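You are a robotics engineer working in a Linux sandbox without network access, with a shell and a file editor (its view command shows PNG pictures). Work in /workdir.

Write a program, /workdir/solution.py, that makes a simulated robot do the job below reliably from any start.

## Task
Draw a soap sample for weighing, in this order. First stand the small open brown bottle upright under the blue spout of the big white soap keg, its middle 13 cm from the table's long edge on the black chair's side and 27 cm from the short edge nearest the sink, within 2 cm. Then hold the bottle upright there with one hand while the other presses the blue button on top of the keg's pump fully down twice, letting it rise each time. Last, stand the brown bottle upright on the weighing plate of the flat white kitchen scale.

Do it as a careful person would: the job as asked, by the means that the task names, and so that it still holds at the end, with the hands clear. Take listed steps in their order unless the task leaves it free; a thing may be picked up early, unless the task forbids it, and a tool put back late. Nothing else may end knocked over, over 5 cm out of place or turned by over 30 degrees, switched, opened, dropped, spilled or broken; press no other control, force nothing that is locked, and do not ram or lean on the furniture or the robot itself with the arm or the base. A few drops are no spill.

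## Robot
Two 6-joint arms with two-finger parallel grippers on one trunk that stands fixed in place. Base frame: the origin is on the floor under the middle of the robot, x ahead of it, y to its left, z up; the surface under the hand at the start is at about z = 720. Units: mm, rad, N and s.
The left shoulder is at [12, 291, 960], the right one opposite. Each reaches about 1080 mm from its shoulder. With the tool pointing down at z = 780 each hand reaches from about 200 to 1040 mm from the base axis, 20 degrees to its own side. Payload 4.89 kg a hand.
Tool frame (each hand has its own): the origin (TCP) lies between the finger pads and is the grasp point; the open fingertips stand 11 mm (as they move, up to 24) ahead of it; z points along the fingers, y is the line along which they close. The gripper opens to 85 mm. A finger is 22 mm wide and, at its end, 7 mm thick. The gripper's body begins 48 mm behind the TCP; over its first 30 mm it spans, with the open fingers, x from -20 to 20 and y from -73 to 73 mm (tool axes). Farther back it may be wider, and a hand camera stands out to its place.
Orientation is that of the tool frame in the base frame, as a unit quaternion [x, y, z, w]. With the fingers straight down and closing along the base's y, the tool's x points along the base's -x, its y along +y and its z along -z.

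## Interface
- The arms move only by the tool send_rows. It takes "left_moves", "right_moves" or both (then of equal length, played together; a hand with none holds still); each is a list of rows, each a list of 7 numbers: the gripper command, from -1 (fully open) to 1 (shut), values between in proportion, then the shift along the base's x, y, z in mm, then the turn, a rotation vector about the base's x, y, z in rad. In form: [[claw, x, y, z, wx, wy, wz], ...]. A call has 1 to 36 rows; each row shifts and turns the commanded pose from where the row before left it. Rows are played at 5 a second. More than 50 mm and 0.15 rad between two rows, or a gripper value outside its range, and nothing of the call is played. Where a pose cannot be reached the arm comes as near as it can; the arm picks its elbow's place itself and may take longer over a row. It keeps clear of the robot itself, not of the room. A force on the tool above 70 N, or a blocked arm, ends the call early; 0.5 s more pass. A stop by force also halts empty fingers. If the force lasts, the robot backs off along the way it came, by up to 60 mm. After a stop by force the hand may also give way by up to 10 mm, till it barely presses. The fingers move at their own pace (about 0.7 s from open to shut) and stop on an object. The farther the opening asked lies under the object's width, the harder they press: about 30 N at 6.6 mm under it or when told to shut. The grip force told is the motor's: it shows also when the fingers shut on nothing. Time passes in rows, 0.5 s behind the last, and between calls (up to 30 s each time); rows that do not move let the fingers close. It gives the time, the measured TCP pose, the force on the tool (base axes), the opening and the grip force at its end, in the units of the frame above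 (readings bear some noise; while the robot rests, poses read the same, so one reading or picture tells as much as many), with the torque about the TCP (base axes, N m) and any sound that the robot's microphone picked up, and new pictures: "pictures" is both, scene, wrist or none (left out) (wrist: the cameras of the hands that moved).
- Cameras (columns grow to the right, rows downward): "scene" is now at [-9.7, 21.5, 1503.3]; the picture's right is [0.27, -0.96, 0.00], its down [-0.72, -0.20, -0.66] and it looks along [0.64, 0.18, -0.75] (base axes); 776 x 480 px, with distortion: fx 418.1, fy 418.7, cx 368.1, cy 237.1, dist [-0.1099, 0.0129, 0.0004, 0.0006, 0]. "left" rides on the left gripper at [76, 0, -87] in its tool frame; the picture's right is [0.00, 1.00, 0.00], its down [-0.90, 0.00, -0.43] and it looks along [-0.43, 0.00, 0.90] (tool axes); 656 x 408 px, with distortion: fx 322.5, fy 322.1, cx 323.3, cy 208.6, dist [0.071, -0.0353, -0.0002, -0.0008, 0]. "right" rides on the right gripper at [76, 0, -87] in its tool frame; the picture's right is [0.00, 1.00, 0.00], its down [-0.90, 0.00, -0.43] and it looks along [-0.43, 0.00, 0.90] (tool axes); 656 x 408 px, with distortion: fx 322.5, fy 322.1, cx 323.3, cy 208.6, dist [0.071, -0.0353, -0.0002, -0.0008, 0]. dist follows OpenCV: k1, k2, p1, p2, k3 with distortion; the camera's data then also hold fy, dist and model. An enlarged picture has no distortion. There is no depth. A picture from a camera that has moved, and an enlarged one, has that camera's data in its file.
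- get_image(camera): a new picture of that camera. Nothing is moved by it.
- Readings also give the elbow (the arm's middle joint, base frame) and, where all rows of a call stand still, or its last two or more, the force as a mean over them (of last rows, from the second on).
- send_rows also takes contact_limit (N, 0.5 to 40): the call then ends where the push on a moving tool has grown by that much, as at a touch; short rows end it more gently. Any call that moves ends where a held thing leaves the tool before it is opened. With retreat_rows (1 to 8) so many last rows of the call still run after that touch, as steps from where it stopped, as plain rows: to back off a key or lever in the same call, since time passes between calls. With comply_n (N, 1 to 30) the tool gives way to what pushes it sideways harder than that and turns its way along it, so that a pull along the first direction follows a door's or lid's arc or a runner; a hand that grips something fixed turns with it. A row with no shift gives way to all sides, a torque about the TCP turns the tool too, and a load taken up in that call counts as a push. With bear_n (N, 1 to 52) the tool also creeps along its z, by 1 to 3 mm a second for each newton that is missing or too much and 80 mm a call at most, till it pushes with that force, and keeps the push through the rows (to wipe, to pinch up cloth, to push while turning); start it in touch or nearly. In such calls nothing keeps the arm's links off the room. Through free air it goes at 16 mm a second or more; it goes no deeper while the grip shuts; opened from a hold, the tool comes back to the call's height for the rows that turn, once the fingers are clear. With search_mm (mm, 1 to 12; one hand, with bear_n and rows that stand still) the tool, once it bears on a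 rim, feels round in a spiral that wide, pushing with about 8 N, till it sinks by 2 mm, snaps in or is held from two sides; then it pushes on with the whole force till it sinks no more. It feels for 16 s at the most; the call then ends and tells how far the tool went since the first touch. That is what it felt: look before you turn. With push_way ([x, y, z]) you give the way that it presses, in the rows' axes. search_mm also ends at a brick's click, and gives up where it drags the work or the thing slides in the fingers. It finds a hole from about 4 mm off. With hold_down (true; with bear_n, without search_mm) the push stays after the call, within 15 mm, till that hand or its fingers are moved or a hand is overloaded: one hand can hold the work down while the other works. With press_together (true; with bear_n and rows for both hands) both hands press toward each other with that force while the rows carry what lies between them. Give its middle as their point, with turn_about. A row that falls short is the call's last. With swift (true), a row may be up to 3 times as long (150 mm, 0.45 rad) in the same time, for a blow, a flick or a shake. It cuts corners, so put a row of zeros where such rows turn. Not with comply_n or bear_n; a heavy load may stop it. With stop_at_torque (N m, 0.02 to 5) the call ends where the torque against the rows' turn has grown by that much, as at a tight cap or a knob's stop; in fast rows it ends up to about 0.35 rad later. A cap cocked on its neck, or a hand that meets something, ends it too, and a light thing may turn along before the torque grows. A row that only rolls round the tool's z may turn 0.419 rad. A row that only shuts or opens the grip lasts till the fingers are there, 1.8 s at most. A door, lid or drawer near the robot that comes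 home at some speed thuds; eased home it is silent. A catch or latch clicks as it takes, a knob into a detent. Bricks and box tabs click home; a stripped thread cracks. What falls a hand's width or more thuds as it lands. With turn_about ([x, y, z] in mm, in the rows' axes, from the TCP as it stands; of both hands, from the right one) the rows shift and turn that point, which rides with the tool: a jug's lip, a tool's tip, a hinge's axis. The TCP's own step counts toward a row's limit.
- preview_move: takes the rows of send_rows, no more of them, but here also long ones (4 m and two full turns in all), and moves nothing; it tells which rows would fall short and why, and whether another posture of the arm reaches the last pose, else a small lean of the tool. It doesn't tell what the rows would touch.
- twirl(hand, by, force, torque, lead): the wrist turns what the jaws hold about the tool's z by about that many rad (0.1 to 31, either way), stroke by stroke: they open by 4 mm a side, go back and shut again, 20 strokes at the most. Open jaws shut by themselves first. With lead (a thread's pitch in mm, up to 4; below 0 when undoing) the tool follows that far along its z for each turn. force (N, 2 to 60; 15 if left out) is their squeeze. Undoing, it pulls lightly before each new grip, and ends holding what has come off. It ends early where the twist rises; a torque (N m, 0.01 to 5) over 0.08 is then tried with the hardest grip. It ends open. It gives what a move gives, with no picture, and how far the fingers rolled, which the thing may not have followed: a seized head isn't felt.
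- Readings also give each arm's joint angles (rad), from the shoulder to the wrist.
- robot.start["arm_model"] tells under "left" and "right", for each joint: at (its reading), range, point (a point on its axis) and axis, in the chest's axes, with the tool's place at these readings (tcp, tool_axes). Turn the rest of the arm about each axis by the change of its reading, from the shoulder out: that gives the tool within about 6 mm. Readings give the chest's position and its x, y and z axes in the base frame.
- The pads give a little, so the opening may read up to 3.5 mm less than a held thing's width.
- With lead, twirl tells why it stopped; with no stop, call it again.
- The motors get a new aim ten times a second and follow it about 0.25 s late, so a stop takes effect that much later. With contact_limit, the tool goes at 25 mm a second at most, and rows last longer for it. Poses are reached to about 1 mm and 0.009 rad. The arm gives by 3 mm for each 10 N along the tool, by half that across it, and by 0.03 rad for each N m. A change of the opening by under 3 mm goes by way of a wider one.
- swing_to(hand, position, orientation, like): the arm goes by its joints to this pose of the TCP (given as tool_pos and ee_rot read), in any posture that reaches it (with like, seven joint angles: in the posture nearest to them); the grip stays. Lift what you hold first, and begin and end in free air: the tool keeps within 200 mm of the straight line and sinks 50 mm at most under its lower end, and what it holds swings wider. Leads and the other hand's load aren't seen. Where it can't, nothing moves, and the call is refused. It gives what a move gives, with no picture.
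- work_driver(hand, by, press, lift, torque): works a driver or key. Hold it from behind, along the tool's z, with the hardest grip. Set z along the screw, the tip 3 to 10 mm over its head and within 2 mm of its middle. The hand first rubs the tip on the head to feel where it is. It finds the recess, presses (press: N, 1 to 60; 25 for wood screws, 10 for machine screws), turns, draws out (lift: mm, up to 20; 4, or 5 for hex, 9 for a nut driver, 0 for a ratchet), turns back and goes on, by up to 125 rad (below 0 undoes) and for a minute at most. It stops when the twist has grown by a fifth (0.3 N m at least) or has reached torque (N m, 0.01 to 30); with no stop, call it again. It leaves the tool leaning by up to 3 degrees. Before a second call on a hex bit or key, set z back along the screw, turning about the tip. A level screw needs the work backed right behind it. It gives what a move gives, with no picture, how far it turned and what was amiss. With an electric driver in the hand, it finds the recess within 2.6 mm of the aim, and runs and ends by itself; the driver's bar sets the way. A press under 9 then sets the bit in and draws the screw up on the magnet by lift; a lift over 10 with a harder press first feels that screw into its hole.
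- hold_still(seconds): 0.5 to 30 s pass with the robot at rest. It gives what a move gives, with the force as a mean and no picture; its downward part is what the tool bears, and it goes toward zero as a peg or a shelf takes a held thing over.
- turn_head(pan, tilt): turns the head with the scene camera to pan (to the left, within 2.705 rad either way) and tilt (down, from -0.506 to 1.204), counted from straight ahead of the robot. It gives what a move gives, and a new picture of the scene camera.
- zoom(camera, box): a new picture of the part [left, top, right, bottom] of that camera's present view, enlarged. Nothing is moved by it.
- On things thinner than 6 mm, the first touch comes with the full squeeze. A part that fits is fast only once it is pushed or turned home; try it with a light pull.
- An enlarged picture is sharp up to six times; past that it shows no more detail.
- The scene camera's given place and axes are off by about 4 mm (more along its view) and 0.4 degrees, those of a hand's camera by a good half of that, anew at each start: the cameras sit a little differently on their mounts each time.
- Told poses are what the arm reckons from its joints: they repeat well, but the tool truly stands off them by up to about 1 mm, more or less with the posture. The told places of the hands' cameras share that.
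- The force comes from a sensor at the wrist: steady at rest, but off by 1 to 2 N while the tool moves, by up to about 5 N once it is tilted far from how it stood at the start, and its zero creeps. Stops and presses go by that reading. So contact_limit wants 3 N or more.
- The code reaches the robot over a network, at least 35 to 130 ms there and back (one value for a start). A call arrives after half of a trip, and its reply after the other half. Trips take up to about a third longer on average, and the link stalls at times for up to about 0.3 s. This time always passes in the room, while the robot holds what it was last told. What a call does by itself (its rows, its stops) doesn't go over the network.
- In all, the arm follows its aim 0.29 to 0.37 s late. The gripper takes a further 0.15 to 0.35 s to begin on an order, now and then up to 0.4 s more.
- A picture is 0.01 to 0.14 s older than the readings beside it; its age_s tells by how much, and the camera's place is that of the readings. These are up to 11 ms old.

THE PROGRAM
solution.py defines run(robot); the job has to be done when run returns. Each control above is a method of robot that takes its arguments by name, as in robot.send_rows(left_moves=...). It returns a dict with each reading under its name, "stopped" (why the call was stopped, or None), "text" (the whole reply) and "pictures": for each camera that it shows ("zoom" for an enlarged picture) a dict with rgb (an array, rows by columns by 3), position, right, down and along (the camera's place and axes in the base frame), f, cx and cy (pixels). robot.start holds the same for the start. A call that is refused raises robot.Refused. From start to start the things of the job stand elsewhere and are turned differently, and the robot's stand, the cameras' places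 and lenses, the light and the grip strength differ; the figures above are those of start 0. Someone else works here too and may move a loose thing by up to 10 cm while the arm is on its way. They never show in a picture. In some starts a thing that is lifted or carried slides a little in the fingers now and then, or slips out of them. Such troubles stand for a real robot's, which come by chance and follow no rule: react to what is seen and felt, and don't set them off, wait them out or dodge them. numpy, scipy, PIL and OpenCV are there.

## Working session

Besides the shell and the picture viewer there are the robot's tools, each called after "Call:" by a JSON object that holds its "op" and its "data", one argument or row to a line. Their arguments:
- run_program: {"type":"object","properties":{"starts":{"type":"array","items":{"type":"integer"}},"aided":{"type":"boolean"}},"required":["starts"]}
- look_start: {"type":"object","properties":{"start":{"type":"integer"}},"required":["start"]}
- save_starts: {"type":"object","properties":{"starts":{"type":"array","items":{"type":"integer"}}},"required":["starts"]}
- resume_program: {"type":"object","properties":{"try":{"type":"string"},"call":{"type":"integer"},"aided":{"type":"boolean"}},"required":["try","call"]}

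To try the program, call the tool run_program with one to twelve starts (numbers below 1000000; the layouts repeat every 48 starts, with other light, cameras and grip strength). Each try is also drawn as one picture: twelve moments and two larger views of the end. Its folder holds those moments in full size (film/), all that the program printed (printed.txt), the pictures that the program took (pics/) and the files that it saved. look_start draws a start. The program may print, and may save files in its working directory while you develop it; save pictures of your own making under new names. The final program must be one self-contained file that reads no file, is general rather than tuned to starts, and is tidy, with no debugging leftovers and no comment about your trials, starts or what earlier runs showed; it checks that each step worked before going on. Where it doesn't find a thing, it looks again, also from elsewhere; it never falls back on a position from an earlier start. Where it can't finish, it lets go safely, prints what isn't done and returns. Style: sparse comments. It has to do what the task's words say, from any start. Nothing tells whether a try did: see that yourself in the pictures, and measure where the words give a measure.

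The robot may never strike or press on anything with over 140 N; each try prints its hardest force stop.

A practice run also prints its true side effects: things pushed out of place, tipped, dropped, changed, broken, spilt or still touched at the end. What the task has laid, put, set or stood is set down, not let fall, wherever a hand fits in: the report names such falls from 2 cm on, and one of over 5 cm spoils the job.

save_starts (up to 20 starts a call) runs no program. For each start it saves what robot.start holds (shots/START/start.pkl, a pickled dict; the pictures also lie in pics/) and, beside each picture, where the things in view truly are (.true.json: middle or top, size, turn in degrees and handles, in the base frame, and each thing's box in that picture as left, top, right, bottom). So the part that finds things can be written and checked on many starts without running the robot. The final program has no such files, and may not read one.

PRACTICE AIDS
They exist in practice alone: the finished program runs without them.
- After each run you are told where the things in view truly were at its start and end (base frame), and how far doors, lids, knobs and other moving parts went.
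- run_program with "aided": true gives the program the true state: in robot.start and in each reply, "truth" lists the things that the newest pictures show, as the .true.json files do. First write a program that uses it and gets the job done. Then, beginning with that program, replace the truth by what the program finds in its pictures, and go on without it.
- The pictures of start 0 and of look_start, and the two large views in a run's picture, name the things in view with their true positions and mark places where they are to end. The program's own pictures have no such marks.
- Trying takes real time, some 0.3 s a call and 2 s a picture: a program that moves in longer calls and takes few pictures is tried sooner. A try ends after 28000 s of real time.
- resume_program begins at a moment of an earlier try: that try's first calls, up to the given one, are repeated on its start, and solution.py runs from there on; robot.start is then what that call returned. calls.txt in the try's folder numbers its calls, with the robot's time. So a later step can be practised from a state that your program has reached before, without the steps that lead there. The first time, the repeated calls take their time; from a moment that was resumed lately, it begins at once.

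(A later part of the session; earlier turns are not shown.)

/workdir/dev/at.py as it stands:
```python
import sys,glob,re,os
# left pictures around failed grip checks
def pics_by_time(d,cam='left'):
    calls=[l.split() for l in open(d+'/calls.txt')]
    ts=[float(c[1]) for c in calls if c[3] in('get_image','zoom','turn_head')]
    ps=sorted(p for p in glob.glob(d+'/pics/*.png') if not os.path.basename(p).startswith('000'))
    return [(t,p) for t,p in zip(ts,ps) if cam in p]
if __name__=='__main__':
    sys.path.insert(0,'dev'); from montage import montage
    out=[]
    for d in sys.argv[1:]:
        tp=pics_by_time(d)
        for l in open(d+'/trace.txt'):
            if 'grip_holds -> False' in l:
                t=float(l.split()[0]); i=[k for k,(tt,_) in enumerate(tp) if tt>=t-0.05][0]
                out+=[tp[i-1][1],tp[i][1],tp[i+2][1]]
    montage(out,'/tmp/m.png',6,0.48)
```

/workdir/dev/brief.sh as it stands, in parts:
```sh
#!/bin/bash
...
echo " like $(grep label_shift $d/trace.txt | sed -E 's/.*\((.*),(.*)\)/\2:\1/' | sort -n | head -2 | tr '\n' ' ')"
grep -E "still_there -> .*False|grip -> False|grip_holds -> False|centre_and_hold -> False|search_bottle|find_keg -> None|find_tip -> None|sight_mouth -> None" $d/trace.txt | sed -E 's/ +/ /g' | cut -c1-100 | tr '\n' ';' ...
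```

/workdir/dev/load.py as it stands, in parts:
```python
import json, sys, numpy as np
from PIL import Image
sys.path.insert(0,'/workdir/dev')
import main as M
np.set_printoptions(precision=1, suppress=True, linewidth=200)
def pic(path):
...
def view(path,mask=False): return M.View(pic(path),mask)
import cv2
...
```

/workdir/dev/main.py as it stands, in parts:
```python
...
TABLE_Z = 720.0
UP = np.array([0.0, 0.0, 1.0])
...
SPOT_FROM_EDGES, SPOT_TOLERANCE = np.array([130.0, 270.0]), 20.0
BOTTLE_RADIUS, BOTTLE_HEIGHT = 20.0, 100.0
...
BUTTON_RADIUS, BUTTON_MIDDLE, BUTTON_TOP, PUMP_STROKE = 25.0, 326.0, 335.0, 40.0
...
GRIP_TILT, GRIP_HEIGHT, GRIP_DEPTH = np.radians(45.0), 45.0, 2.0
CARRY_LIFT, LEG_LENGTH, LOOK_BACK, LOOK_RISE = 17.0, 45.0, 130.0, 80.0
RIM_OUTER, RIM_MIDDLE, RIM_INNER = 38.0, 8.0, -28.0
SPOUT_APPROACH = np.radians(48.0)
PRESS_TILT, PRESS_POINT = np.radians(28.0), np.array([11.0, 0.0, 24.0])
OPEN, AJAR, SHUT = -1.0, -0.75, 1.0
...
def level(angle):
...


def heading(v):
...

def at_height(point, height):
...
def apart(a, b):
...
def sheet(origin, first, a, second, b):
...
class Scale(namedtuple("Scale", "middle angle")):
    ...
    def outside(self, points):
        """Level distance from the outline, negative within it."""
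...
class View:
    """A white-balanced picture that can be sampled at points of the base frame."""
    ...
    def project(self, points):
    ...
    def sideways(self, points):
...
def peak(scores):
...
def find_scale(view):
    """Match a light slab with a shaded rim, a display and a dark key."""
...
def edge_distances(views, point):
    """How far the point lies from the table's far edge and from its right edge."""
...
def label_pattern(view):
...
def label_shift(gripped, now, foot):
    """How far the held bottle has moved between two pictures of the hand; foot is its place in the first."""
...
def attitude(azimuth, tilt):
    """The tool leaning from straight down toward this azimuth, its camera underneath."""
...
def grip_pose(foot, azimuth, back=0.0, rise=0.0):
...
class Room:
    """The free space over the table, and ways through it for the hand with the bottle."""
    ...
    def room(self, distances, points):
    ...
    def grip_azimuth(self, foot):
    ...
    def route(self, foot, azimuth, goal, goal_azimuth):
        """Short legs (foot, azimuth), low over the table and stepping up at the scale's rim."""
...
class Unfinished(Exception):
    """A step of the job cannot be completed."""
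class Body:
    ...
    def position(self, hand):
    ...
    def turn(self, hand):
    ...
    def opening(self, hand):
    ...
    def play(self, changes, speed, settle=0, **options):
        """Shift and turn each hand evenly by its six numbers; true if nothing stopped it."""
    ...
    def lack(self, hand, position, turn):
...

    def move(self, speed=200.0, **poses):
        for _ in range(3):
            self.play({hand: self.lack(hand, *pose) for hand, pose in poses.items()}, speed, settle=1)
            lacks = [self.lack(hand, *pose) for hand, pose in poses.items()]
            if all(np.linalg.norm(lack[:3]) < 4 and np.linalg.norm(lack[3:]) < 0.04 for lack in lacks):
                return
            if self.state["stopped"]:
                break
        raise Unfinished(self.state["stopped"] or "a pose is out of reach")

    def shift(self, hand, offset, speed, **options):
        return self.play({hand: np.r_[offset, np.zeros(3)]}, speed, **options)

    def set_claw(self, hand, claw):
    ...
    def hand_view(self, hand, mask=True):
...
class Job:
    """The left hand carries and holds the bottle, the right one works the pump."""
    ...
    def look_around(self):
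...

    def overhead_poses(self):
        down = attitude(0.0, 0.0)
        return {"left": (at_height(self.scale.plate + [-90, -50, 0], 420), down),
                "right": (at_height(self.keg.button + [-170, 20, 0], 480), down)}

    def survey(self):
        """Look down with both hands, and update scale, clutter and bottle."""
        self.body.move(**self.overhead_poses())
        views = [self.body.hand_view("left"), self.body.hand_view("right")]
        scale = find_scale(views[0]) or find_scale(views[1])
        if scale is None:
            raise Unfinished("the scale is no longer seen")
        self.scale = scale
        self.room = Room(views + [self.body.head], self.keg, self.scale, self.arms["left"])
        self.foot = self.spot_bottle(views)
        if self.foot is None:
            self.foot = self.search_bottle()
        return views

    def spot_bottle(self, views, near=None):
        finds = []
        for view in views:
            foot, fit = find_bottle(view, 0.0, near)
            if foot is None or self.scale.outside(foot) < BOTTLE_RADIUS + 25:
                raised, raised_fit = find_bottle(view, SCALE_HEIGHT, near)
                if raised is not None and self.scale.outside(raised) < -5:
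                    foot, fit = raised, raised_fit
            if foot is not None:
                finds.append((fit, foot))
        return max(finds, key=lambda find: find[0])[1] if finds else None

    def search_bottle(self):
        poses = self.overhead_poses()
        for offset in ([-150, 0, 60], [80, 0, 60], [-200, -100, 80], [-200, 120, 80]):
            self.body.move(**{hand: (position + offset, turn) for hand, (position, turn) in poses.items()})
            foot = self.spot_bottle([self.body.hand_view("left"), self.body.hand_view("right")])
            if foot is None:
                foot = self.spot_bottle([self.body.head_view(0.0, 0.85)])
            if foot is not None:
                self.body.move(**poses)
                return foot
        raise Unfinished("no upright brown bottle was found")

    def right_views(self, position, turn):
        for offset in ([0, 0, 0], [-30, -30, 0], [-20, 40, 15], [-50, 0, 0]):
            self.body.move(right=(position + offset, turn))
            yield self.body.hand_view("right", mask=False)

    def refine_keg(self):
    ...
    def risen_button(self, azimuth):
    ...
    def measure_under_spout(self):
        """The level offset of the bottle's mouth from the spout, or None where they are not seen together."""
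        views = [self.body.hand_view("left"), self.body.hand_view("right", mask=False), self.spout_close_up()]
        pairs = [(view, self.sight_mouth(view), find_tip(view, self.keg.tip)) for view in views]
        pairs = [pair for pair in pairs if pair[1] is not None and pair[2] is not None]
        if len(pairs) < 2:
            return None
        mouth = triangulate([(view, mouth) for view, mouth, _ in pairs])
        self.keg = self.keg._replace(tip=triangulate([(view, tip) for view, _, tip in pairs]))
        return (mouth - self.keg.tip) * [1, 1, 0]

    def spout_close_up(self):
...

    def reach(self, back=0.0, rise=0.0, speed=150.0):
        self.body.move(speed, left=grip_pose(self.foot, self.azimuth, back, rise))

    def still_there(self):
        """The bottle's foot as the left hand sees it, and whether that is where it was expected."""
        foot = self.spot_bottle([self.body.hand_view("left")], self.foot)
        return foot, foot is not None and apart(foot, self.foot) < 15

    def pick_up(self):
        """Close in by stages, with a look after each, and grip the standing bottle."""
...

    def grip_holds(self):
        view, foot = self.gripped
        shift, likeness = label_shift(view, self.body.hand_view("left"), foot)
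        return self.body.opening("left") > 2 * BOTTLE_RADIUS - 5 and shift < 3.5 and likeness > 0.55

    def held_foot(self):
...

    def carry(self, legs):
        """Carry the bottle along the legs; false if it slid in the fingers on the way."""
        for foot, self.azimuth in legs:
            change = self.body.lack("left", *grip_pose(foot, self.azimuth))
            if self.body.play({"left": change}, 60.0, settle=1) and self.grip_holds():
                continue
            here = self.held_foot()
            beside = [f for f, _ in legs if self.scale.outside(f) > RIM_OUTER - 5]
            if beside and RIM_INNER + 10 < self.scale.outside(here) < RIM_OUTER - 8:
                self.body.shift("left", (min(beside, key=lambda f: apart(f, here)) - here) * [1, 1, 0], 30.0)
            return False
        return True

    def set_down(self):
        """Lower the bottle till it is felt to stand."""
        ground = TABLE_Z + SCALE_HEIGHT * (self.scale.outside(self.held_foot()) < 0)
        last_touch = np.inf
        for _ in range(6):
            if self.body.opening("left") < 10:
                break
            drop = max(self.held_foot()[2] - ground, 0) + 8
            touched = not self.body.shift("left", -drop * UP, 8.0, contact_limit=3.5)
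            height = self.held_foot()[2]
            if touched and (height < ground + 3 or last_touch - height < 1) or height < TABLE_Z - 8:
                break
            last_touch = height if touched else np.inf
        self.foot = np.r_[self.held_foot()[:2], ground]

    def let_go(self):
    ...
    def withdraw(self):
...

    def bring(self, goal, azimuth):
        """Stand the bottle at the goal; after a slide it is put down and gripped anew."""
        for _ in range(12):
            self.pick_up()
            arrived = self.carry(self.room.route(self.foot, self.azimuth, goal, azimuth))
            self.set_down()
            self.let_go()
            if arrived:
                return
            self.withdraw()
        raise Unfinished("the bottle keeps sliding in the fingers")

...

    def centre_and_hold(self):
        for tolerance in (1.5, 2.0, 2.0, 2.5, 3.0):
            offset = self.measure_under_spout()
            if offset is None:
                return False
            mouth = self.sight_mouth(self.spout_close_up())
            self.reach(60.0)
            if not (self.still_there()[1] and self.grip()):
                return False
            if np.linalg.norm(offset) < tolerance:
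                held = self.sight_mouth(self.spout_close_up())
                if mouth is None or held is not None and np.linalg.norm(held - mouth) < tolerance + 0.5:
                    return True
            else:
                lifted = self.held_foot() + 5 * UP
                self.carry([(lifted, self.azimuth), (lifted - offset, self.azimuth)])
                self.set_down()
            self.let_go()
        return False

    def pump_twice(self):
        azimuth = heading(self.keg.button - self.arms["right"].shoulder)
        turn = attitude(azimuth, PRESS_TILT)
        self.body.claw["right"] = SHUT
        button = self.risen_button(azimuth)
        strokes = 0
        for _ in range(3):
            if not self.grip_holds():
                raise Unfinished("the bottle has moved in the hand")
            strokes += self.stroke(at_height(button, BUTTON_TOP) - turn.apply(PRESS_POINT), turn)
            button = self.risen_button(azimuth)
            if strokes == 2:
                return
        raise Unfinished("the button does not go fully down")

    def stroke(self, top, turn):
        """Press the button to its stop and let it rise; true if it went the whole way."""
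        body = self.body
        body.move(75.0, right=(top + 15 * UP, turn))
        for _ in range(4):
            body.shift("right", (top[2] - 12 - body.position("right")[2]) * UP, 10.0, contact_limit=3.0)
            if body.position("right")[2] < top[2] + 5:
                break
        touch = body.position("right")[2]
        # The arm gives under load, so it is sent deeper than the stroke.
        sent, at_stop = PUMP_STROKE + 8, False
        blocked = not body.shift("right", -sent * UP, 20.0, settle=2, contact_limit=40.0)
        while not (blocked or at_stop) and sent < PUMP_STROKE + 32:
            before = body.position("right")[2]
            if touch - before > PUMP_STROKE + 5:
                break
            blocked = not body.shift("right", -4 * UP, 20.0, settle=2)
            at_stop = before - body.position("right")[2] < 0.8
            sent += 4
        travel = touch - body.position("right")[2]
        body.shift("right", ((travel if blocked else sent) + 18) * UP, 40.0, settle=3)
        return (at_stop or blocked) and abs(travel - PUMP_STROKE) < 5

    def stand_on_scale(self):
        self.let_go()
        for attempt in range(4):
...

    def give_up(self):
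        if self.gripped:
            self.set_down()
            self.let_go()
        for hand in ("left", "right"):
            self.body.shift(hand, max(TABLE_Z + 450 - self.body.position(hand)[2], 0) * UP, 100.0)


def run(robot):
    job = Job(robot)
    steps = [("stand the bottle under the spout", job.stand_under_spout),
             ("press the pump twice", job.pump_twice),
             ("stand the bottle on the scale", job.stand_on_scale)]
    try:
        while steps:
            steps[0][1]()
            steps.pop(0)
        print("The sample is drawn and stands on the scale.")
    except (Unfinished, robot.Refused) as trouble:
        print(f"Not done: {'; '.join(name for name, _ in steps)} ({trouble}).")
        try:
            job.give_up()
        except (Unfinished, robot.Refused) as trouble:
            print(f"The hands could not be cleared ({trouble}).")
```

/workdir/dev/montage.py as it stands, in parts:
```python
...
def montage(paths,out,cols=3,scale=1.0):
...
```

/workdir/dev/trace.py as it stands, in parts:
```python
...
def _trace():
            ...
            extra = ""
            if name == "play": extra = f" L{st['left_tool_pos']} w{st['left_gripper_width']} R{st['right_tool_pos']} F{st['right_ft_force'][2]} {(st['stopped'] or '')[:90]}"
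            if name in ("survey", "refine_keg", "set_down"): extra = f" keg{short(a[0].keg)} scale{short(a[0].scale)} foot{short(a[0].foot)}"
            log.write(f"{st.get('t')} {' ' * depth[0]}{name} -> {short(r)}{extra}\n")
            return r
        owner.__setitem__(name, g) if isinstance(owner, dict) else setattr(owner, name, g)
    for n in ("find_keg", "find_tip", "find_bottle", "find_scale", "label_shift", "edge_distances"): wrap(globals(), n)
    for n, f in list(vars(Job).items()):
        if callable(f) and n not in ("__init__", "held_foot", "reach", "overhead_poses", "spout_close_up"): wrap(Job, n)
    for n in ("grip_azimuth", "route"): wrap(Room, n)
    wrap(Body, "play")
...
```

View /tmp/m.png

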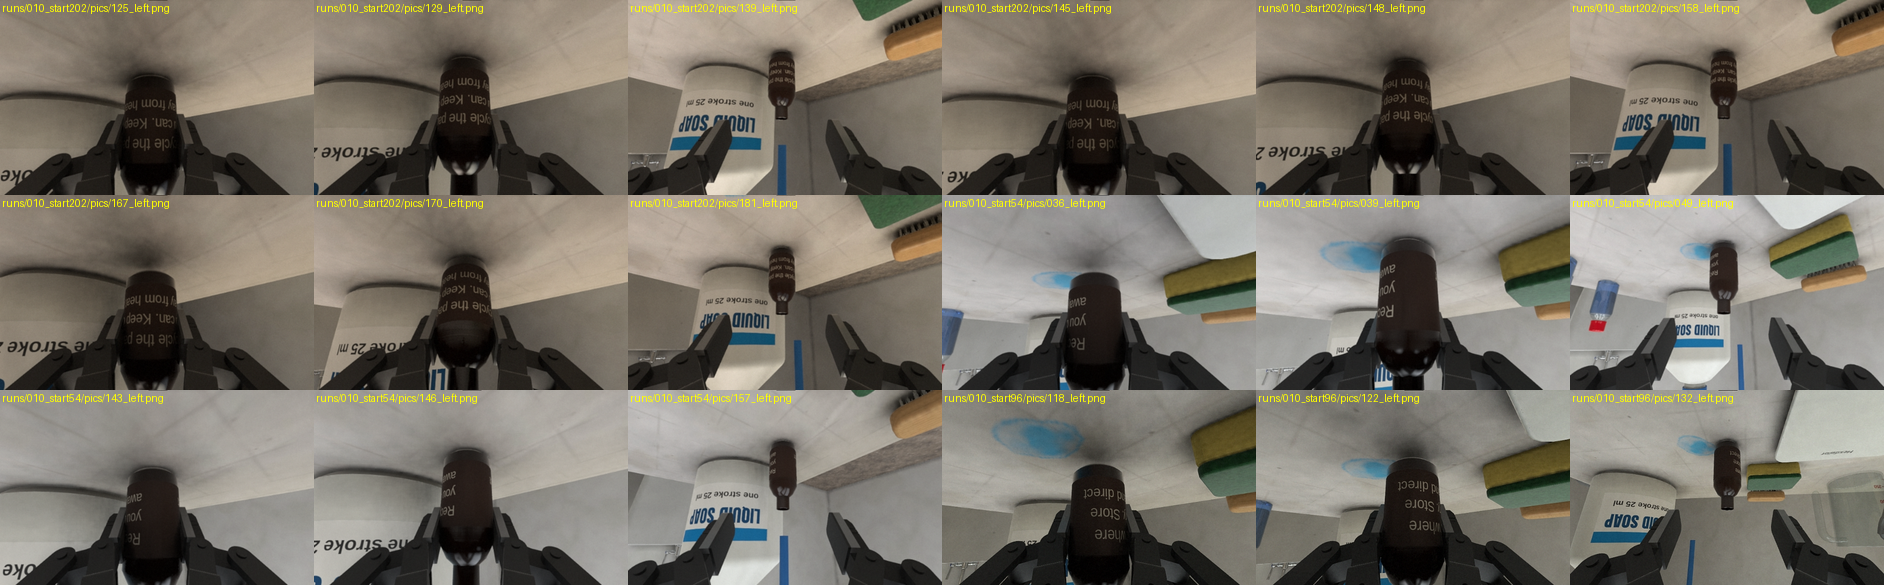

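```bash
cd /workdir && sed -n '/^def label_pattern/,/^def find_clutter/p' dev/main.py; cat > /tmp/t.py <<'EOF'
import sys,glob,re; sys.path.insert(0,'/workdir/dev')
from at import pics_by_time
from load import *
from montage import montage
rows=[]
for d in glob.glob('/workdir/runs/0[01][0789]_start*'):
    try: L=open(d+'/trace.txt').read().splitlines()
    except: continue
    tp=pics_by_time(d); fresh=False
    for l in L:
        if ' grip -> True' in l: fresh=True
        m=re.search(r'label_shift -> \((.*),(.*)\)',l)
        if m and fresh:
            fresh=False
            if float(m[1])<1:
                t=float(l.split()[0]); rows.append((float(m[2]),[p for tt,p in tp if tt>=t-0.05][0]))
rows.sort(); print([r[0] for r in rows])
ims=[]
seen=set()
for s,p in rows:
    d=p.split('/')[3]
    if d in seen: continue
    seen.add(d); print(s,p)
    ims.append(np.array(Image.open(p).convert('RGB'))[120:408,230:420]); 
    ims.append(np.repeat(((M.label_pattern(view(p))[120:408,230:420]+0.12)/0.24*255).astype(np.uint8)[...,None],3,2))
    if len(seen)==4: break
montage(ims,'/tmp/m.png',8,1.0)
EOF
python3 /tmp/t.py
```

```text
def label_pattern(view):
    shade = np.log(view.value + 0.05)
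    return np.clip(cv2.GaussianBlur(shade, (0, 0), 1.5) - cv2.GaussianBlur(shade, (0, 0), 5), -0.12, 0.12)


def label_shift(gripped, now, foot):
    """How far the held bottle has moved between two pictures of the hand; foot is its place in the first."""
    front = foot + BOTTLE_RADIUS * level(heading(gripped.position - foot))
    corners = sheet(front, UP, np.array([8.0, 58.0]), gripped.sideways(foot), np.array([-12.0, 12.0]))
    pixels = gripped.project(corners).reshape(-1, 2)
    left, top = np.maximum(pixels.min(axis=0), 0).astype(int)
    right, bottom = np.minimum(pixels.max(axis=0), np.subtract(gripped.value.shape[::-1], 12)).astype(int)
    scores = cv2.matchTemplate(label_pattern(now)[:, left - 12:right + 12],
                               label_pattern(gripped)[top:bottom, left:right], cv2.TM_CCOEFF_NORMED)
    shift = abs(peak(scores)[0] - top) * apart(front, gripped.position) / gripped.focal[1]
    return shift, scores.max()


def find_clutter(views, step):
[0.8, 0.85, 0.89, 0.91, 0.91, 0.91, 0.91, 0.92, 0.93, 0.93, 0.93, 0.93, 0.93, 0.94, 0.94, 0.94, 0.94, 0.94, 0.94, 0.94, 0.94, 0.94, 0.95, 0.95, 0.95, 0.95, 0.95, 0.96, 0.96, 0.96, 0.96, 0.96, 0.96, 0.96, 0.96, 0.96, 0.97, 0.97, 0.97, 0.97, 0.97, 0.97, 0.97, 0.97, 0.97, 0.97, 0.97, 0.97, 0.97, 0.97, 0.97, 0.97, 0.97, 0.97, 0.97, 0.98, 0.98, 0.98, 0.98, 0.98, 0.98, 0.98, 0.98, 0.98, 0.98, 0.98, 0.98, 0.98, 0.98, 0.98, 0.98, 0.98, 0.98, 0.98, 0.98, 0.98, 0.98, 0.98, 0.98, 0.98, 0.98, 0.98, 0.98, 0.99, 0.99, 0.99, 0.99, 0.99, 0.99, 0.99, 0.99, 0.99, 0.99, 0.99, 0.99, 0.99, 0.99, 0.99, 0.99, 0.99, 0.99, 0.99, 0.99, 0.99, 0.99, 1.0, 1.0]
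0.8 /workdir/runs/010_start96/pics/141_left.png
0.85 /workdir/runs/009_start4/pics/022_left.png
0.91 /workdir/runs/009_start13/pics/102_left.png
0.91 /workdir/runs/009_start9/pics/022_left.png
```

View /tmp/m.png

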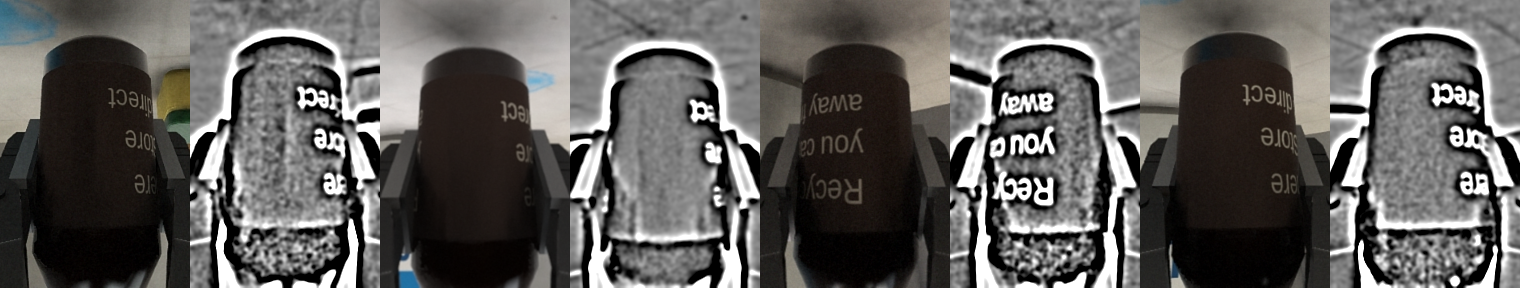

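```bash
cd /workdir && cat > dev/test5.py <<'EOF'
import sys,glob,re; sys.path.insert(0,'/workdir/dev')
from at import pics_by_time
from load import *
from multiprocessing import Pool
from main import *
def variant(g,n,foot,lo,hi,w,s1,s2,off,clip):
    def pat(v):
        sh=np.log(v.rgb.mean(axis=2)+off)
        return np.clip(cv2.GaussianBlur(sh,(0,0),s1)-cv2.GaussianBlur(sh,(0,0),s2),-clip,clip)
    front = foot + BOTTLE_RADIUS * level(heading(g.position - foot))
    corners = sheet(front, UP, np.array([lo,hi]), g.sideways(foot), np.array([-w,w]))
    pixels = g.project(corners).reshape(-1, 2)
    left, top = np.maximum(pixels.min(axis=0), 0).astype(int)
    right, bottom = np.minimum(pixels.max(axis=0), np.subtract(g.value.shape[::-1], 12)).astype(int)
    sc = cv2.matchTemplate(pat(n)[:, left - 12:right + 12],pat(g)[top:bottom, left:right], cv2.TM_CCOEFF_NORMED)
    return abs(peak(sc)[0] - top) * apart(front, g.position) / g.focal[1], sc.max()
VS=[(8.,58.,12.,1.5,5,.05,.12),(8.,58.,14.,2.5,7,.1,.1),(-4.,60.,12.,2,6,.1,.1),(-4.,60.,13.,2.5,7,.1,.08),(-6.,62.,12.,2.5,7,.05,.12)]
def job(d):
    L=open(d+'/trace.txt').read().splitlines(); tp=pics_by_time(d); out=[]; k=0
    rng=np.random.default_rng(0)
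    def noisy(p):
        q=pic(p); q['rgb']=np.clip(q['rgb']+rng.normal(0,4,q['rgb'].shape[:2])[...,None]+rng.normal(0,3,q['rgb'].shape),0,255); return View(q)
    for l in L:
        t=float(l.split()[0])
        if ' grip -> True' in l: gp=[p for tt,p in tp if tt>=t-0.05][0]; k=0
        m=re.search(r'label_shift -> \((.*),(.*)\)',l)
        if m:
            k+=1; slid=float(m[1])>3.5 or float(m[2])<0.55
            if not slid and k%3!=1: continue
            p=[p for tt,p in tp if tt>=t-0.05][0]
            g,n=noisy(gp),noisy(p)
            az=heading(g.axes[2]); tcp,turn=grip_pose(np.zeros(3),az); foot=g.position-tcp-turn.apply([76,0,-87])
            out.append((d[-8:],t,slid,float(m[1]),[variant(g,n,foot,*v) for v in VS]))
    return out
ds=[d for d in glob.glob('/workdir/runs/0*_start*') if glob.glob(d+'/trace.txt')]
with Pool(4) as P: R=sum(P.map(job,ds),[])
for i,v in enumerate(VS):
    ok=sorted((round(float(r[4][i][1]),2),round(float(r[4][i][0]),1)) for r in R if not r[2] and r[3]<1)
    print(v,'\n  unslid',ok[:5],'max shift',max(o[1] for o in ok),'\n  small',sorted({(r[3],round(float(r[4][i][0]))) for r in R if not r[2] and r[3]>=1}),'\n  slid',[(round(float(r[4][i][0]),1),round(float(r[4][i][1]),2)) for r in R if r[2]])
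EOF
python3 dev/test5.py
```

```text
(8.0, 58.0, 12.0, 1.5, 5, 0.05, 0.12) 
  unslid [(0.55, 0.0), (0.56, 0.0), (0.57, 0.0), (0.64, 0.0), (0.67, 0.0)] max shift 0.0 
  small [(1.5, 2), (2.95, 3), (3.31, 3)] 
  slid [(18.3, 0.59), (20.4, 0.7), (14.4, 0.37), (14.4, 0.3), (4.5, 0.2), (6.9, 0.2), (5.1, 0.73)]
(8.0, 58.0, 14.0, 2.5, 7, 0.1, 0.1) 
  unslid [(0.85, 0.0), (0.85, 0.0), (0.85, 0.0), (0.86, 0.0), (0.86, 0.0)] max shift 0.0 
  small [(1.5, 2), (2.95, 3), (3.31, 3)] 
  slid [(18.3, 0.76), (20.4, 0.67), (14.1, 0.44), (14.4, 0.49), (4.5, 0.39), (6.6, 0.41), (5.1, 0.87)]
(-4.0, 60.0, 12.0, 2, 6, 0.1, 0.1) 
  unslid [(0.61, 0.0), (0.61, 0.0), (0.62, 0.0), (0.63, 0.0), (0.69, 0.0)] max shift 0.0 
  small [(1.5, 2), (2.95, 3), (3.31, 3)] 
  slid [(18.6, 0.65), (20.4, 0.7), (14.1, 0.43), (14.4, 0.4), (4.5, 0.24), (7.2, 0.25), (5.1, 0.7)]
(-4.0, 60.0, 13.0, 2.5, 7, 0.1, 0.08) 
  unslid [(0.66, 0.0), (0.71, 0.0), (0.71, 0.0), (0.72, 0.0), (0.73, 0.3)] max shift 0.3 
  small [(1.5, 2), (2.95, 3), (3.31, 3)] 
  slid [(18.6, 0.73), (20.4, 0.69), (13.5, 0.48), (14.1, 0.48), (4.5, 0.31), (7.2, 0.33), (5.1, 0.74)]
(-6.0, 62.0, 12.0, 2.5, 7, 0.05, 0.12) 
  unslid [(0.69, 0.3), (0.7, 0.0), (0.71, 0.0), (0.72, 0.0), (0.76, 0.0)] max shift 0.3 
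  small [(1.5, 2), (2.95, 3), (3.31, 3)] 
  slid [(18.6, 0.71), (20.7, 0.7), (14.1, 0.44), (14.1, 0.49), (4.5, 0.29), (7.2, 0.34), (5.1, 0.72)]
```

```bash
cd /workdir && cat > dev/strokes.py <<'EOF'
import glob,re,sys
import numpy as np
rows=[]
for f in sorted(sum((glob.glob(f'runs/{r}_start*/trace.txt') for r in sys.argv[1:]),[])):
    L=open(f).read().splitlines()
    for i,l in enumerate(L):
        if ' stroke ->' in l:
            zs=[]; j=i-1
            while 'play' in L[j]:
                m=re.search(r'R\[(.*?)\] F(\S+)',L[j]); zs.append((float(m[1].split(',')[2]),float(m[2]))); j-=1
            zs=zs[::-1]
            rows.append((len(zs),zs[-2][0],zs[-2][1],zs[-3][0]-zs[-2][0],zs[-4][0]-zs[-3][0],zs[-1][0]))
r=np.array(rows); np.set_printoptions(precision=1,suppress=True)
print(len(r),'n, final z, force, last step, step before, z after'); print(r.min(0),r.max(0),np.median(r,0),sep='\n'); print(np.sort(r[:,3])[-8:],np.sort(r[:,4])[:8])
EOF
python3 dev/strokes.py 008 009 010
```

```text
52 n, final z, force, last step, step before, z after
[   6.  1040.    21.9    0.     0.8 1095.7]
[   7.  1042.5   31.7    0.8    3.8 1101.2]
[   6.  1040.7   26.1    0.1    2.9 1099. ]
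[0.4 0.5 0.7 0.7 0.7 0.7 0.7 0.8] [0.8 0.8 1.1 1.7 1.9 2.1 2.3 2.3]
```

```bash
cd /workdir && cp dev/main.py dev/main_v2.py && python3 - <<'EOF'
s=open('dev/main.py').read()
def between(a,b,new):
    global s
    i=s.index(a); j=s.index(b,i); s=s[:i]+new+s[j:]
def rep(a,b):
    global s
    assert a in s,a
    s=s.replace(a,b)
between("def label_pattern(","def label_shift(",'''def label_pattern(view):
    shade = np.log(view.rgb.mean(axis=2) + 0.1)
    return np.clip(cv2.GaussianBlur(shade, (0, 0), 2.5) - cv2.GaussianBlur(shade, (0, 0), 7), -0.1, 0.1)


''')
rep("np.array([-12.0, 12.0])","np.array([-14.0, 14.0])")
rep("likeness > 0.55","likeness > 0.6")
between("    def overhead_poses(self):","    def spot_bottle(",'''    def overhead_poses(self):
        down = attitude(0.0, 0.0)
        return {"left": (at_height(self.scale.plate + [-90, -50, 0], 420), down),
                "right": (at_height(self.keg.button + [-170, 20, 0], 480), down)}

    def overhead_views(self):
        poses = self.overhead_poses()
        for offset in ([0, 0, 0], [-150, 0, 60], [80, 0, 60], [-200, -100, 80], [-200, 120, 80]):
            self.body.move(**{hand: (position + offset, turn) for hand, (position, turn) in poses.items()})
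            yield [self.body.hand_view("left"), self.body.hand_view("right")]

    def survey(self):
        """Look down with both hands till scale and bottle are seen, and map the clutter."""
        views, scale, foot = [], None, None
        for pair in self.overhead_views():
            views += pair
            scale = scale or find_scale(pair[0]) or find_scale(pair[1])
            if scale:
                self.scale = scale
                foot = self.spot_bottle(views)
            if foot is not None:
                break
        else:
            raise Unfinished("no upright brown bottle was found" if scale else "the scale is no longer seen")
        self.foot = foot
        self.room = Room(views + [self.body.head], self.keg, self.scale, self.arms["left"])
        if len(views) > 2:
            self.body.move(**self.overhead_poses())
        return views

''')
between("    def search_bottle(self):","    def right_views(",'''    def scale_in_place(self):
        scale = find_scale(self.body.hand_view("right"))
        if scale and 25 < apart(scale.plate, self.scale.plate) < 150:
            self.scale = scale
        return self.scale is self.room.scale

''')
rep('''        views = [self.body.hand_view("left"), self.body.hand_view("right", mask=False), self.spout_close_up()]
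''','''        self.body.move(right=self.overhead_poses()["right"])
        views = [self.body.hand_view("left"), self.body.hand_view("right", mask=False), self.spout_close_up()]
''')
between("    def carry(self, legs):","    def set_down(self):",'''    def carry(self, legs):
        """Carry the bottle along the legs; false if it slid in the fingers or the scale was moved."""
        for foot, self.azimuth in legs:
            change = self.body.lack("left", *grip_pose(foot, self.azimuth))
            way_clear = self.scale.outside(foot) > 120 or self.scale_in_place()
            if way_clear and self.body.play({"left": change}, 60.0, settle=1) and self.grip_holds():
                continue
            here = self.held_foot()
            beside = [f for f, _ in legs if self.scale.outside(f) > RIM_OUTER - 5]
            if beside and RIM_INNER + 10 < self.scale.outside(here) < RIM_OUTER - 8:
                self.body.shift("left", (min(beside, key=lambda f: apart(f, here)) - here) * [1, 1, 0], 30.0)
            return False
        return True

''')
between("    def bring(self, goal, azimuth):","    def centre_and_hold(self):",'''    def bring(self, goal):
        """Stand the bottle where goal() says; after a slide it is put down and gripped anew."""
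        for _ in range(25):
            self.pick_up()
            arrived = self.carry(self.room.route(self.foot, self.azimuth, *goal()))
            self.set_down()
            self.let_go()
            if arrived:
                return
            self.withdraw()
            if self.scale is not self.room.scale:
                self.survey()
        raise Unfinished("the bottle keeps sliding in the fingers")

    def under_spout(self):
        return at_height(self.keg.tip, 0), heading(self.keg.button - self.keg.tip) + SPOUT_APPROACH

    def on_plate(self):
        return self.scale.plate, self.room.grip_azimuth(self.scale.plate)

    # The steps

    def stand_under_spout(self):
        self.look_around()
        self.refine_keg()
        edges = edge_distances(self.survey(), self.keg.tip)
        if np.abs(edges - SPOT_FROM_EDGES).max() > SPOT_TOLERANCE:
            print(f"The spout seems off the asked spot: {edges[0]:.0f} and {edges[1]:.0f} mm from the edges.")
        self.bring(self.under_spout)
        self.hold_under_spout()

    def hold_under_spout(self):
        for attempt in range(5):
            if attempt:
                self.withdraw()
                self.refine_keg()
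                self.survey()
                self.bring(self.under_spout)
            if self.centre_and_hold():
                return
        raise Unfinished("the bottle's mouth could not be centred under the spout")

''')
rep('''            if offset is None:
                return False
''','''            if offset is None or np.linalg.norm(offset) > 30:
                return False
''')
between("    def pump_twice(self):","    def give_up(self):",'''    def pump_twice(self):
        azimuth = heading(self.keg.button - self.arms["right"].shoulder)
        turn = attitude(azimuth, PRESS_TILT)
        strokes = 0
        for _ in range(4):
            if not self.grip_holds():
                self.let_go()
                self.hold_under_spout()
            top = at_height(self.risen_button(azimuth), BUTTON_TOP)
            strokes += self.stroke(top - turn.apply(PRESS_POINT), turn)
            if strokes == 2:
                self.risen_button(azimuth)
                return
        raise Unfinished("the button does not go fully down")

    def stroke(self, top, turn):
        """Press the button to its stop and let it rise; true if it went the whole way."""
        body = self.body
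        body.claw["right"] = SHUT
        body.move(75.0, right=(top + 15 * UP, turn))
        # The arm gives under load, so it is sent deeper than the stroke.
        sent = body.position("right")[2] - top[2] + PUMP_STROKE + 8
        blocked, at_stop = not body.shift("right", -sent * UP, 20.0, settle=2, contact_limit=40.0), False
        depth = top[2] - body.position("right")[2]
        while not (blocked or at_stop) and depth < PUMP_STROKE + 6:
            blocked = not body.shift("right", -4 * UP, 20.0, settle=2)
            sent, before, depth = sent + 4, depth, top[2] - body.position("right")[2]
            at_stop = depth - before < 0.6
        body.shift("right", ((depth + 15 if blocked else sent) + 5) * UP, 40.0, settle=3)
        body.claw["right"] = OPEN
        return (at_stop or blocked) and abs(depth - PUMP_STROKE) < 6

    def stand_on_scale(self):
        self.let_go()
        for attempt in range(4):
            if attempt:
                self.bring(self.on_plate)
            self.withdraw()
            self.survey()
            if self.foot[2] > TABLE_Z and apart(self.foot, self.scale.plate) < 35:
                return
        raise Unfinished("the bottle is not seen standing on the plate")

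''')
open('dev/main.py','w').write(s)
t=open('dev/trace.py').read().replace('"spout_close_up")','"spout_close_up", "overhead_views", "right_views", "under_spout", "on_plate")')
open('dev/trace.py','w').write(t)
EOF
cat > dev/extra.py <<'EOF'

# emulate a moved bottle: mislead the program about its place for the first looks
_pick, _still = Job.pick_up, Job.still_there
def pick_up(self):
    if not hasattr(self, "fake"):
        key = int(self.keg.tip[0] + 25) // 50 % 3
        self.fake = [0, 2, 3][key]
        self.foot = self.foot + [[60, 70, 0], [-70, -60, 0], [0, -85, 0]][key]
        self.scale = self.room.scale = self.scale._replace(middle=self.scale.middle + [30, 40, 0])
    _pick(self)
def still_there(self):
    if self.fake > 0:
        self.fake -= 1
        return self.foot, True
    return _still(self)
Job.pick_up, Job.still_there = pick_up, still_there
EOF
cat dev/main.py dev/extra.py dev/trace.py > solution.py; python3 -m pyflakes solution.py 2>&1 | head; sed -i 's/search_bottle/scale_in_place -> False/' dev/brief.sh
```

```text
python3.13: No module named pyflakes
```

Call:
{"op": "run_program", "data": {
  "starts": [59,66,63]
}}

```text
start 59: the program ran to its end; ended at 165 s after 139 calls; force stops 0; side effects: none; picture: runs/011_start59/film.png
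truly, at the start (base frame, mm): brown bottle middle [578.0, 77.0, 770.0], turned 125.0 degrees; filling spot top [820.0, 40.0, 720.0], turned 180.0 degrees; soap pump middle [820.0, -110.0, 1040.0], slid to -0.0 (shut 0.0, open 40.0); kitchen scale pan top [623.0, 290.0, 738.0], turned -90.0 degrees
truly, at the end (base frame, mm): brown bottle middle [625.0, 284.0, 788.0], turned 136.0 degrees; filling spot top [820.0, 40.0, 720.0], turned 180.0 degrees; soap pump middle [820.0, -110.0, 1040.0], slid to -0.0 (shut 0.0, open 40.0); kitchen scale pan top [623.0, 290.0, 738.0], turned -90.0 degrees; bottle cap middle [605.0, -150.0, 817.0], turned 180.0 degrees; kitchen scale tare button middle [519.0, 235.0, 739.0], slid to -0.0 (shut 0.0, open 2.0); bottle cap middle [530.0, -80.0, 817.0], turned 180.0 degrees; bottle cap middle [530.0, -160.0, 817.0], turned 180.0 degrees; soap keg middle [820.0, -77.0, 855.0], turned 180.0 degrees; kitchen scale middle [605.0, 290.0, 729.0], turned -90.0 degrees; small bottle middle [513.0, 460.0, 772.0], turned 60.0 degrees; small soap bottle middle [605.0, -150.0, 772.0], turned 180.0 degrees; small bottle middle [592.0, 463.0, 772.0], turned 100.0 degrees
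truly, parts that move: soap pump slides from 0 (shut) to 40 (open) mm: -0 at the start, -0 to 40 on the way, -0 at the end; kitchen scale tare button slides from 0 (shut) to 2 (open) mm: -0 at the start, -0 to -0 on the way, -0 at the end
The sample is drawn and stands on the scale.

start 66: the program ran to its end; ended at 28 s after 15 calls; force stops 1, the hardest at 100 N; side effects: litter brown bottle tipped; picture: runs/011_start66/film.png
truly, at the start (base frame, mm): brown bottle middle [617.0, 51.0, 770.0], turned 9.0 degrees; filling spot top [870.0, 40.0, 720.0], turned 180.0 degrees; soap pump middle [870.0, -110.0, 1040.0], slid to -0.0 (shut 0.0, open 40.0); kitchen scale pan top [673.0, 290.0, 738.0], turned -90.0 degrees; bottle cap middle [580.0, -160.0, 817.0], turned 180.0 degrees; bottle cap middle [580.0, -80.0, 817.0], turned 180.0 degrees; bottle cap middle [655.0, -150.0, 817.0], turned 180.0 degrees
truly, at the end (base frame, mm): brown bottle middle [595.0, 7.0, 740.0], turned -28.0 degrees; filling spot top [870.0, 40.0, 720.0], turned 180.0 degrees; soap pump middle [870.0, -110.0, 1040.0], slid to -0.0 (shut 0.0, open 40.0); kitchen scale pan top [673.0, 290.0, 738.0], turned -90.0 degrees; bottle cap middle [580.0, -80.0, 817.0], turned 180.0 degrees; bottle cap middle [655.0, -150.0, 817.0], turned 180.0 degrees; bottle cap middle [580.0, -160.0, 817.0], turned 180.0 degrees; small soap bottle middle [580.0, -80.0, 772.0], turned 180.0 degrees; soap keg middle [870.0, -77.0, 855.0], turned 180.0 degrees; small soap bottle middle [655.0, -150.0, 772.0], turned 180.0 degrees; small soap bottle middle [580.0, -160.0, 772.0], turned 180.0 degrees
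truly, parts that move: soap pump slides from 0 (shut) to 40 (open) mm: -0 at the start, -0 to -0 on the way, -0 at the end; kitchen scale tare button slides from 0 (shut) to 2 (open) mm: -0 at the start, -0 to -0 on the way, -0 at the end
Not done: stand the bottle under the spout; press the pump twice; stand the bottle on the scale (stopped in row 2 (left hand): the force on the tool passed its limit at 100 N (the readings are from after the stop); the commanded pose is now the measured one).

start 63: the program ran to its end; ended at 138 s after 122 calls; force stops 0; side effects: none; picture: runs/011_start63/film.png
truly, at the start (base frame, mm): brown bottle middle [650.0, 55.0, 770.0], turned -93.0 degrees; filling spot top [920.0, 40.0, 720.0], turned 180.0 degrees; soap pump middle [920.0, -110.0, 1040.0], slid to -0.0 (shut 0.0, open 40.0); kitchen scale pan top [723.0, 290.0, 738.0], turned -90.0 degrees; bottle cap middle [630.0, -80.0, 817.0], turned 180.0 degrees; bottle cap middle [630.0, -160.0, 817.0], turned 180.0 degrees
truly, at the end (base frame, mm): brown bottle middle [725.0, 289.0, 788.0], turned -67.0 degrees; filling spot top [920.0, 40.0, 720.0], turned 180.0 degrees; soap pump middle [920.0, -110.0, 1040.0], slid to -0.0 (shut 0.0, open 40.0); kitchen scale pan top [723.0, 290.0, 738.0], turned -90.0 degrees; bottle cap middle [705.0, -150.0, 817.0], turned 180.0 degrees; bottle cap middle [630.0, -80.0, 817.0], turned 180.0 degrees; kitchen scale tare button middle [619.0, 235.0, 739.0], slid to -0.0 (shut 0.0, open 2.0); bottle cap middle [630.0, -160.0, 817.0], turned 180.0 degrees; soap keg middle [920.0, -77.0, 855.0], turned 180.0 degrees; kitchen scale middle [705.0, 290.0, 729.0], turned -90.0 degrees; small bottle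 middle [613.0, 460.0, 772.0], turned 60.0 degrees; small bottle middle [692.0, 463.0, 772.0], turned 100.0 degrees; small soap bottle middle [705.0, -150.0, 772.0], turned 180.0 degrees
truly, parts that move: soap pump slides from 0 (shut) to 40 (open) mm: -0 at the start, -0 to 40 on the way, -0 at the end; kitchen scale tare button slides from 0 (shut) to 2 (open) mm: -0 at the start, -0 to -0 on the way, -0 at the end
The sample is drawn and stands on the scale.
```

```bash
cd /workdir && tail -n +12 runs/011_start66/trace.txt | sed -E 's/ +/ /g; s/ R\[[^]]*\]//' | cut -c1-160; dev/brief.sh runs/011_start59 runs/011_start63; ls runs/011_start66/film; python3 dev/montage.py /tmp/m.png 3 0.7 $(ls runs/011_start66/film/*.png | sed -n '6,11p')
```

```text
9.8 find_bottle -> ([618. 45.9 720. ],1.00)
9.8 spot_bottle -> [615.5 48.6 720. ]
9.8 survey -> (V[ 502 244 1226],V[ 622 -94 1289]) keg([ 866.9 -112.8 1046. ],[870.8 37.1 855. ]) scale([652.5 290. 738. ],0.02) foot[615.5 48.6 720. ]
9.8 edge_distances -> [128. 268.]
9.8 grip_azimuth -> -1.96
16.6 play -> True L[652.0, 49.3, 938.1] w74.4 F0.4 
16.6 still_there -> ([615.5 -36.4 720. ],True)
18.1 play -> True L[651.1, 50.7, 858.7] w74.4 F0.1 
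18.1 still_there -> ([615.5 -36.4 720. ],True)
19.6 play -> True L[632.2, 3.6, 808.7] w74.4 F0.3 
19.6 still_there -> ([615.5 -36.4 720. ],True)
21.2 play -> True L[618.6, -39.6, 791.3] w77.2 F0.4 
22.1 play -> False L[619.4, -40.4, 787.8] w86.0 F0.5 stopped in row 2 (left hand): the force on the tool passed its limit at 100 N (the reading
26.9 play -> True L[619.3, -38.7, 1167.8] w74.0 F9.4 
27.8 play -> True L[619.2, -38.7, 1168.0] w74.0 F9.4 
27.8 give_up -> None
== 011_start59: offsets [-4.7 4.1] [ 0.4 0.2]  edges [122. 272.] strokes TT like 0.76:0.89 0.77:0.89 
     17.9 still_there -> ([578.4 75.7 720. ],False);
== 011_start63: offsets [-1.3 -0.5]  edges [128. 268.] strokes TT like 0.94:0.00 0.95:0.00 
     14.3 still_there -> ([649.5 52.5 720. ],False);
00_0s.png
01_4s.png
02_4s.png
03_9s.png
04_9s.png
05_17s.png
06_17s.png
07_22s.png
08_22s.png
09_28s.png
10_28s.png
11_28s.png
```

View /tmp/m.png

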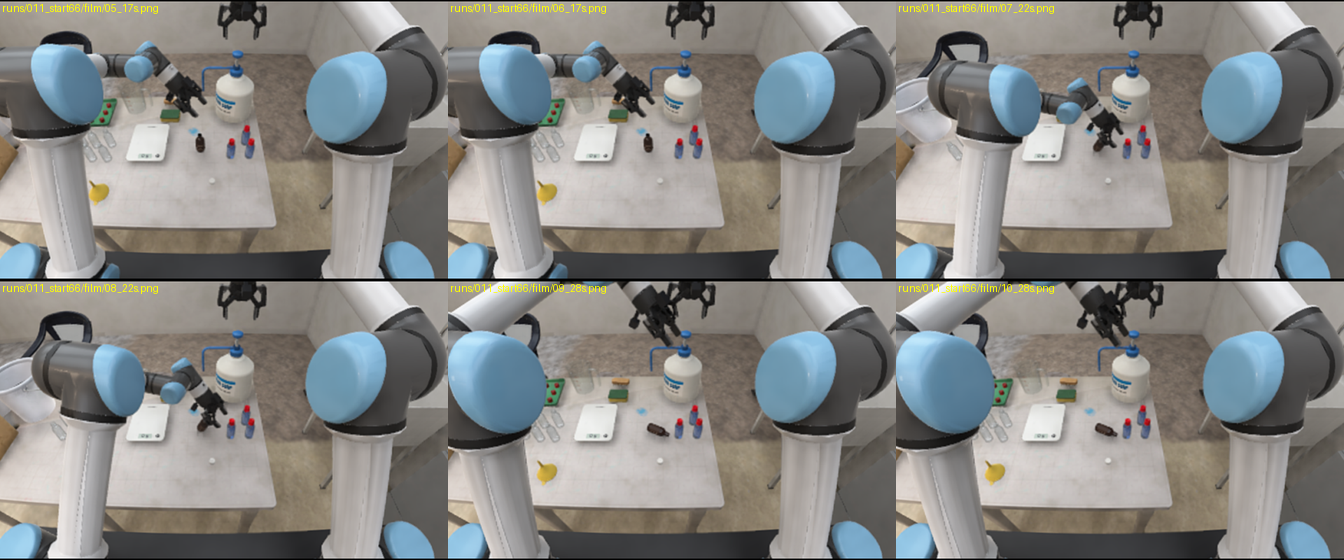

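```bash
cd /workdir && python3 - <<'EOF'
s=open('dev/main.py').read()
def between(a,b,new):
    global s
    i=s.index(a); j=s.index(b,i); s=s[:i]+new+s[j:]
def rep(a,b):
    global s
    assert a in s,a
    s=s.replace(a,b)
between("    def move(self, speed=200.0, **poses):","    def shift(self",'''    def move(self, speed=200.0, **poses):
        changes = {hand: self.lack(hand, *pose) for hand, pose in poses.items()}
        for settle in (1, 5):
            if not self.play(changes, speed, settle):
                break
            lacks = [self.lack(hand, *pose) for hand, pose in poses.items()]
            if all(np.linalg.norm(lack[:3]) < 8 and np.linalg.norm(lack[3:]) < 0.06 for lack in lacks):
                return
            changes = dict.fromkeys(poses, np.zeros(6))
        raise Unfinished(self.state["stopped"] or "a pose is out of reach")

''')
between("    def reach(self, back=0.0","    def still_there(self):",'''    def reach(self, back=0.0, rise=0.0, speed=150.0):
        """Bring the left hand this far from its grip; false if it touches something on the way in."""
        pose = grip_pose(self.foot, self.azimuth, back, rise)
        if back < LOOK_BACK:
            return self.body.play({"left": self.body.lack("left", *pose)}, 25.0, settle=1, contact_limit=8.0)
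        self.body.move(speed, left=pose)
        return True

''')
between("    def still_there(self):","    def grip_holds(self):",'''    def close_in(self, back, rise=0.0):
        """Come this near and look; gives the bottle's foot if it still stands in its place."""
        if not self.reach(back, rise):
            return None
        foot = self.spot_bottle([self.body.hand_view("left")], self.foot)
        return foot if foot is not None and apart(foot, self.foot) < 15 else None

    def pick_up(self):
        for _ in range(8):
            self.azimuth = self.room.grip_azimuth(self.foot)
            self.body.claw["left"] = AJAR
            for back, rise in ((LOOK_BACK, LOOK_RISE), (LOOK_BACK, 0.0), (LAST_LOOK, 0.0)):
                seen = self.close_in(back, rise)
                if seen is None:
                    break
                self.foot = np.r_[(self.foot + seen)[:2] / 2, seen[2]]
            if seen is not None and self.grip():
                return
            self.withdraw()
            self.survey()
        raise Unfinished("the bottle could not be gripped")

    def grip(self):
        if not self.reach():
            return False
        self.body.set_claw("left", SHUT)
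        if abs(self.body.opening("left") - 2 * BOTTLE_RADIUS) > 5:
            self.let_go()
            return False
        self.gripped = self.body.hand_view("left"), self.foot
        return True

''')
rep('''            self.reach(60.0)
            if not (self.still_there()[1] and self.grip()):
''','''            if self.close_in(LAST_LOOK) is None or not self.grip():
''')
rep("CARRY_LIFT, LEG_LENGTH, LOOK_BACK, LOOK_RISE = 17.0, 45.0, 130.0, 80.0\n","LOOK_BACK, LOOK_RISE, LAST_LOOK = 130.0, 80.0, 60.0\nCARRY_LIFT, LEG_LENGTH = 17.0, 45.0\n")
between("    def give_up(self):","def run(robot):",'''    def give_up(self):
        body = self.body
        if self.gripped:
            self.set_down()
            self.let_go()
        for hand, way, height in (("left", body.turn("left").apply(-UP), 140), ("left", UP, 420), ("right", UP, 420)):
            body.shift(hand, max(TABLE_Z + height - body.position(hand)[2], 0) * way / way[2], 80.0)


''')
open('dev/main.py','w').write(s)
EOF
cat > dev/extra.py <<'EOF'

# emulate a moved bottle / scale by misleading the program
_pick, _close, _onp = Job.pick_up, Job.close_in, Job.on_plate
def pick_up(self):
    if not hasattr(self, "fake"):
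        key = int(self.keg.tip[0] + 25) // 50 % 3
        self.fake = [3, 1, 2][key]
        self.foot = self.foot + [[-70, -70, 0], [-70, -60, 0], [0, -85, 0]][key]
    _pick(self)
def close_in(self, back, rise=0.0):
    if self.fake > 0:
        self.fake -= 1
        return self.foot if self.reach(back, rise) else None
    return _close(self, back, rise)
def on_plate(self):
    if not hasattr(self, "fake2"):
        self.fake2 = 1
        key = int(self.keg.tip[0] + 25) // 50 % 3
        self.scale = self.room.scale = self.scale._replace(middle=self.scale.middle + [[-60, -60, 0], [-80, 0, 0], [0, 40, 0]][key])
    return _onp(self)
Job.pick_up, Job.close_in, Job.on_plate = pick_up, close_in, on_plate
EOF
cat dev/main.py dev/extra.py dev/trace.py > solution.py; sed -i 's/still_there -> .\*False/close_in -> None/' dev/brief.sh; python3 -c "import solution"
```

```text
(no output)
```

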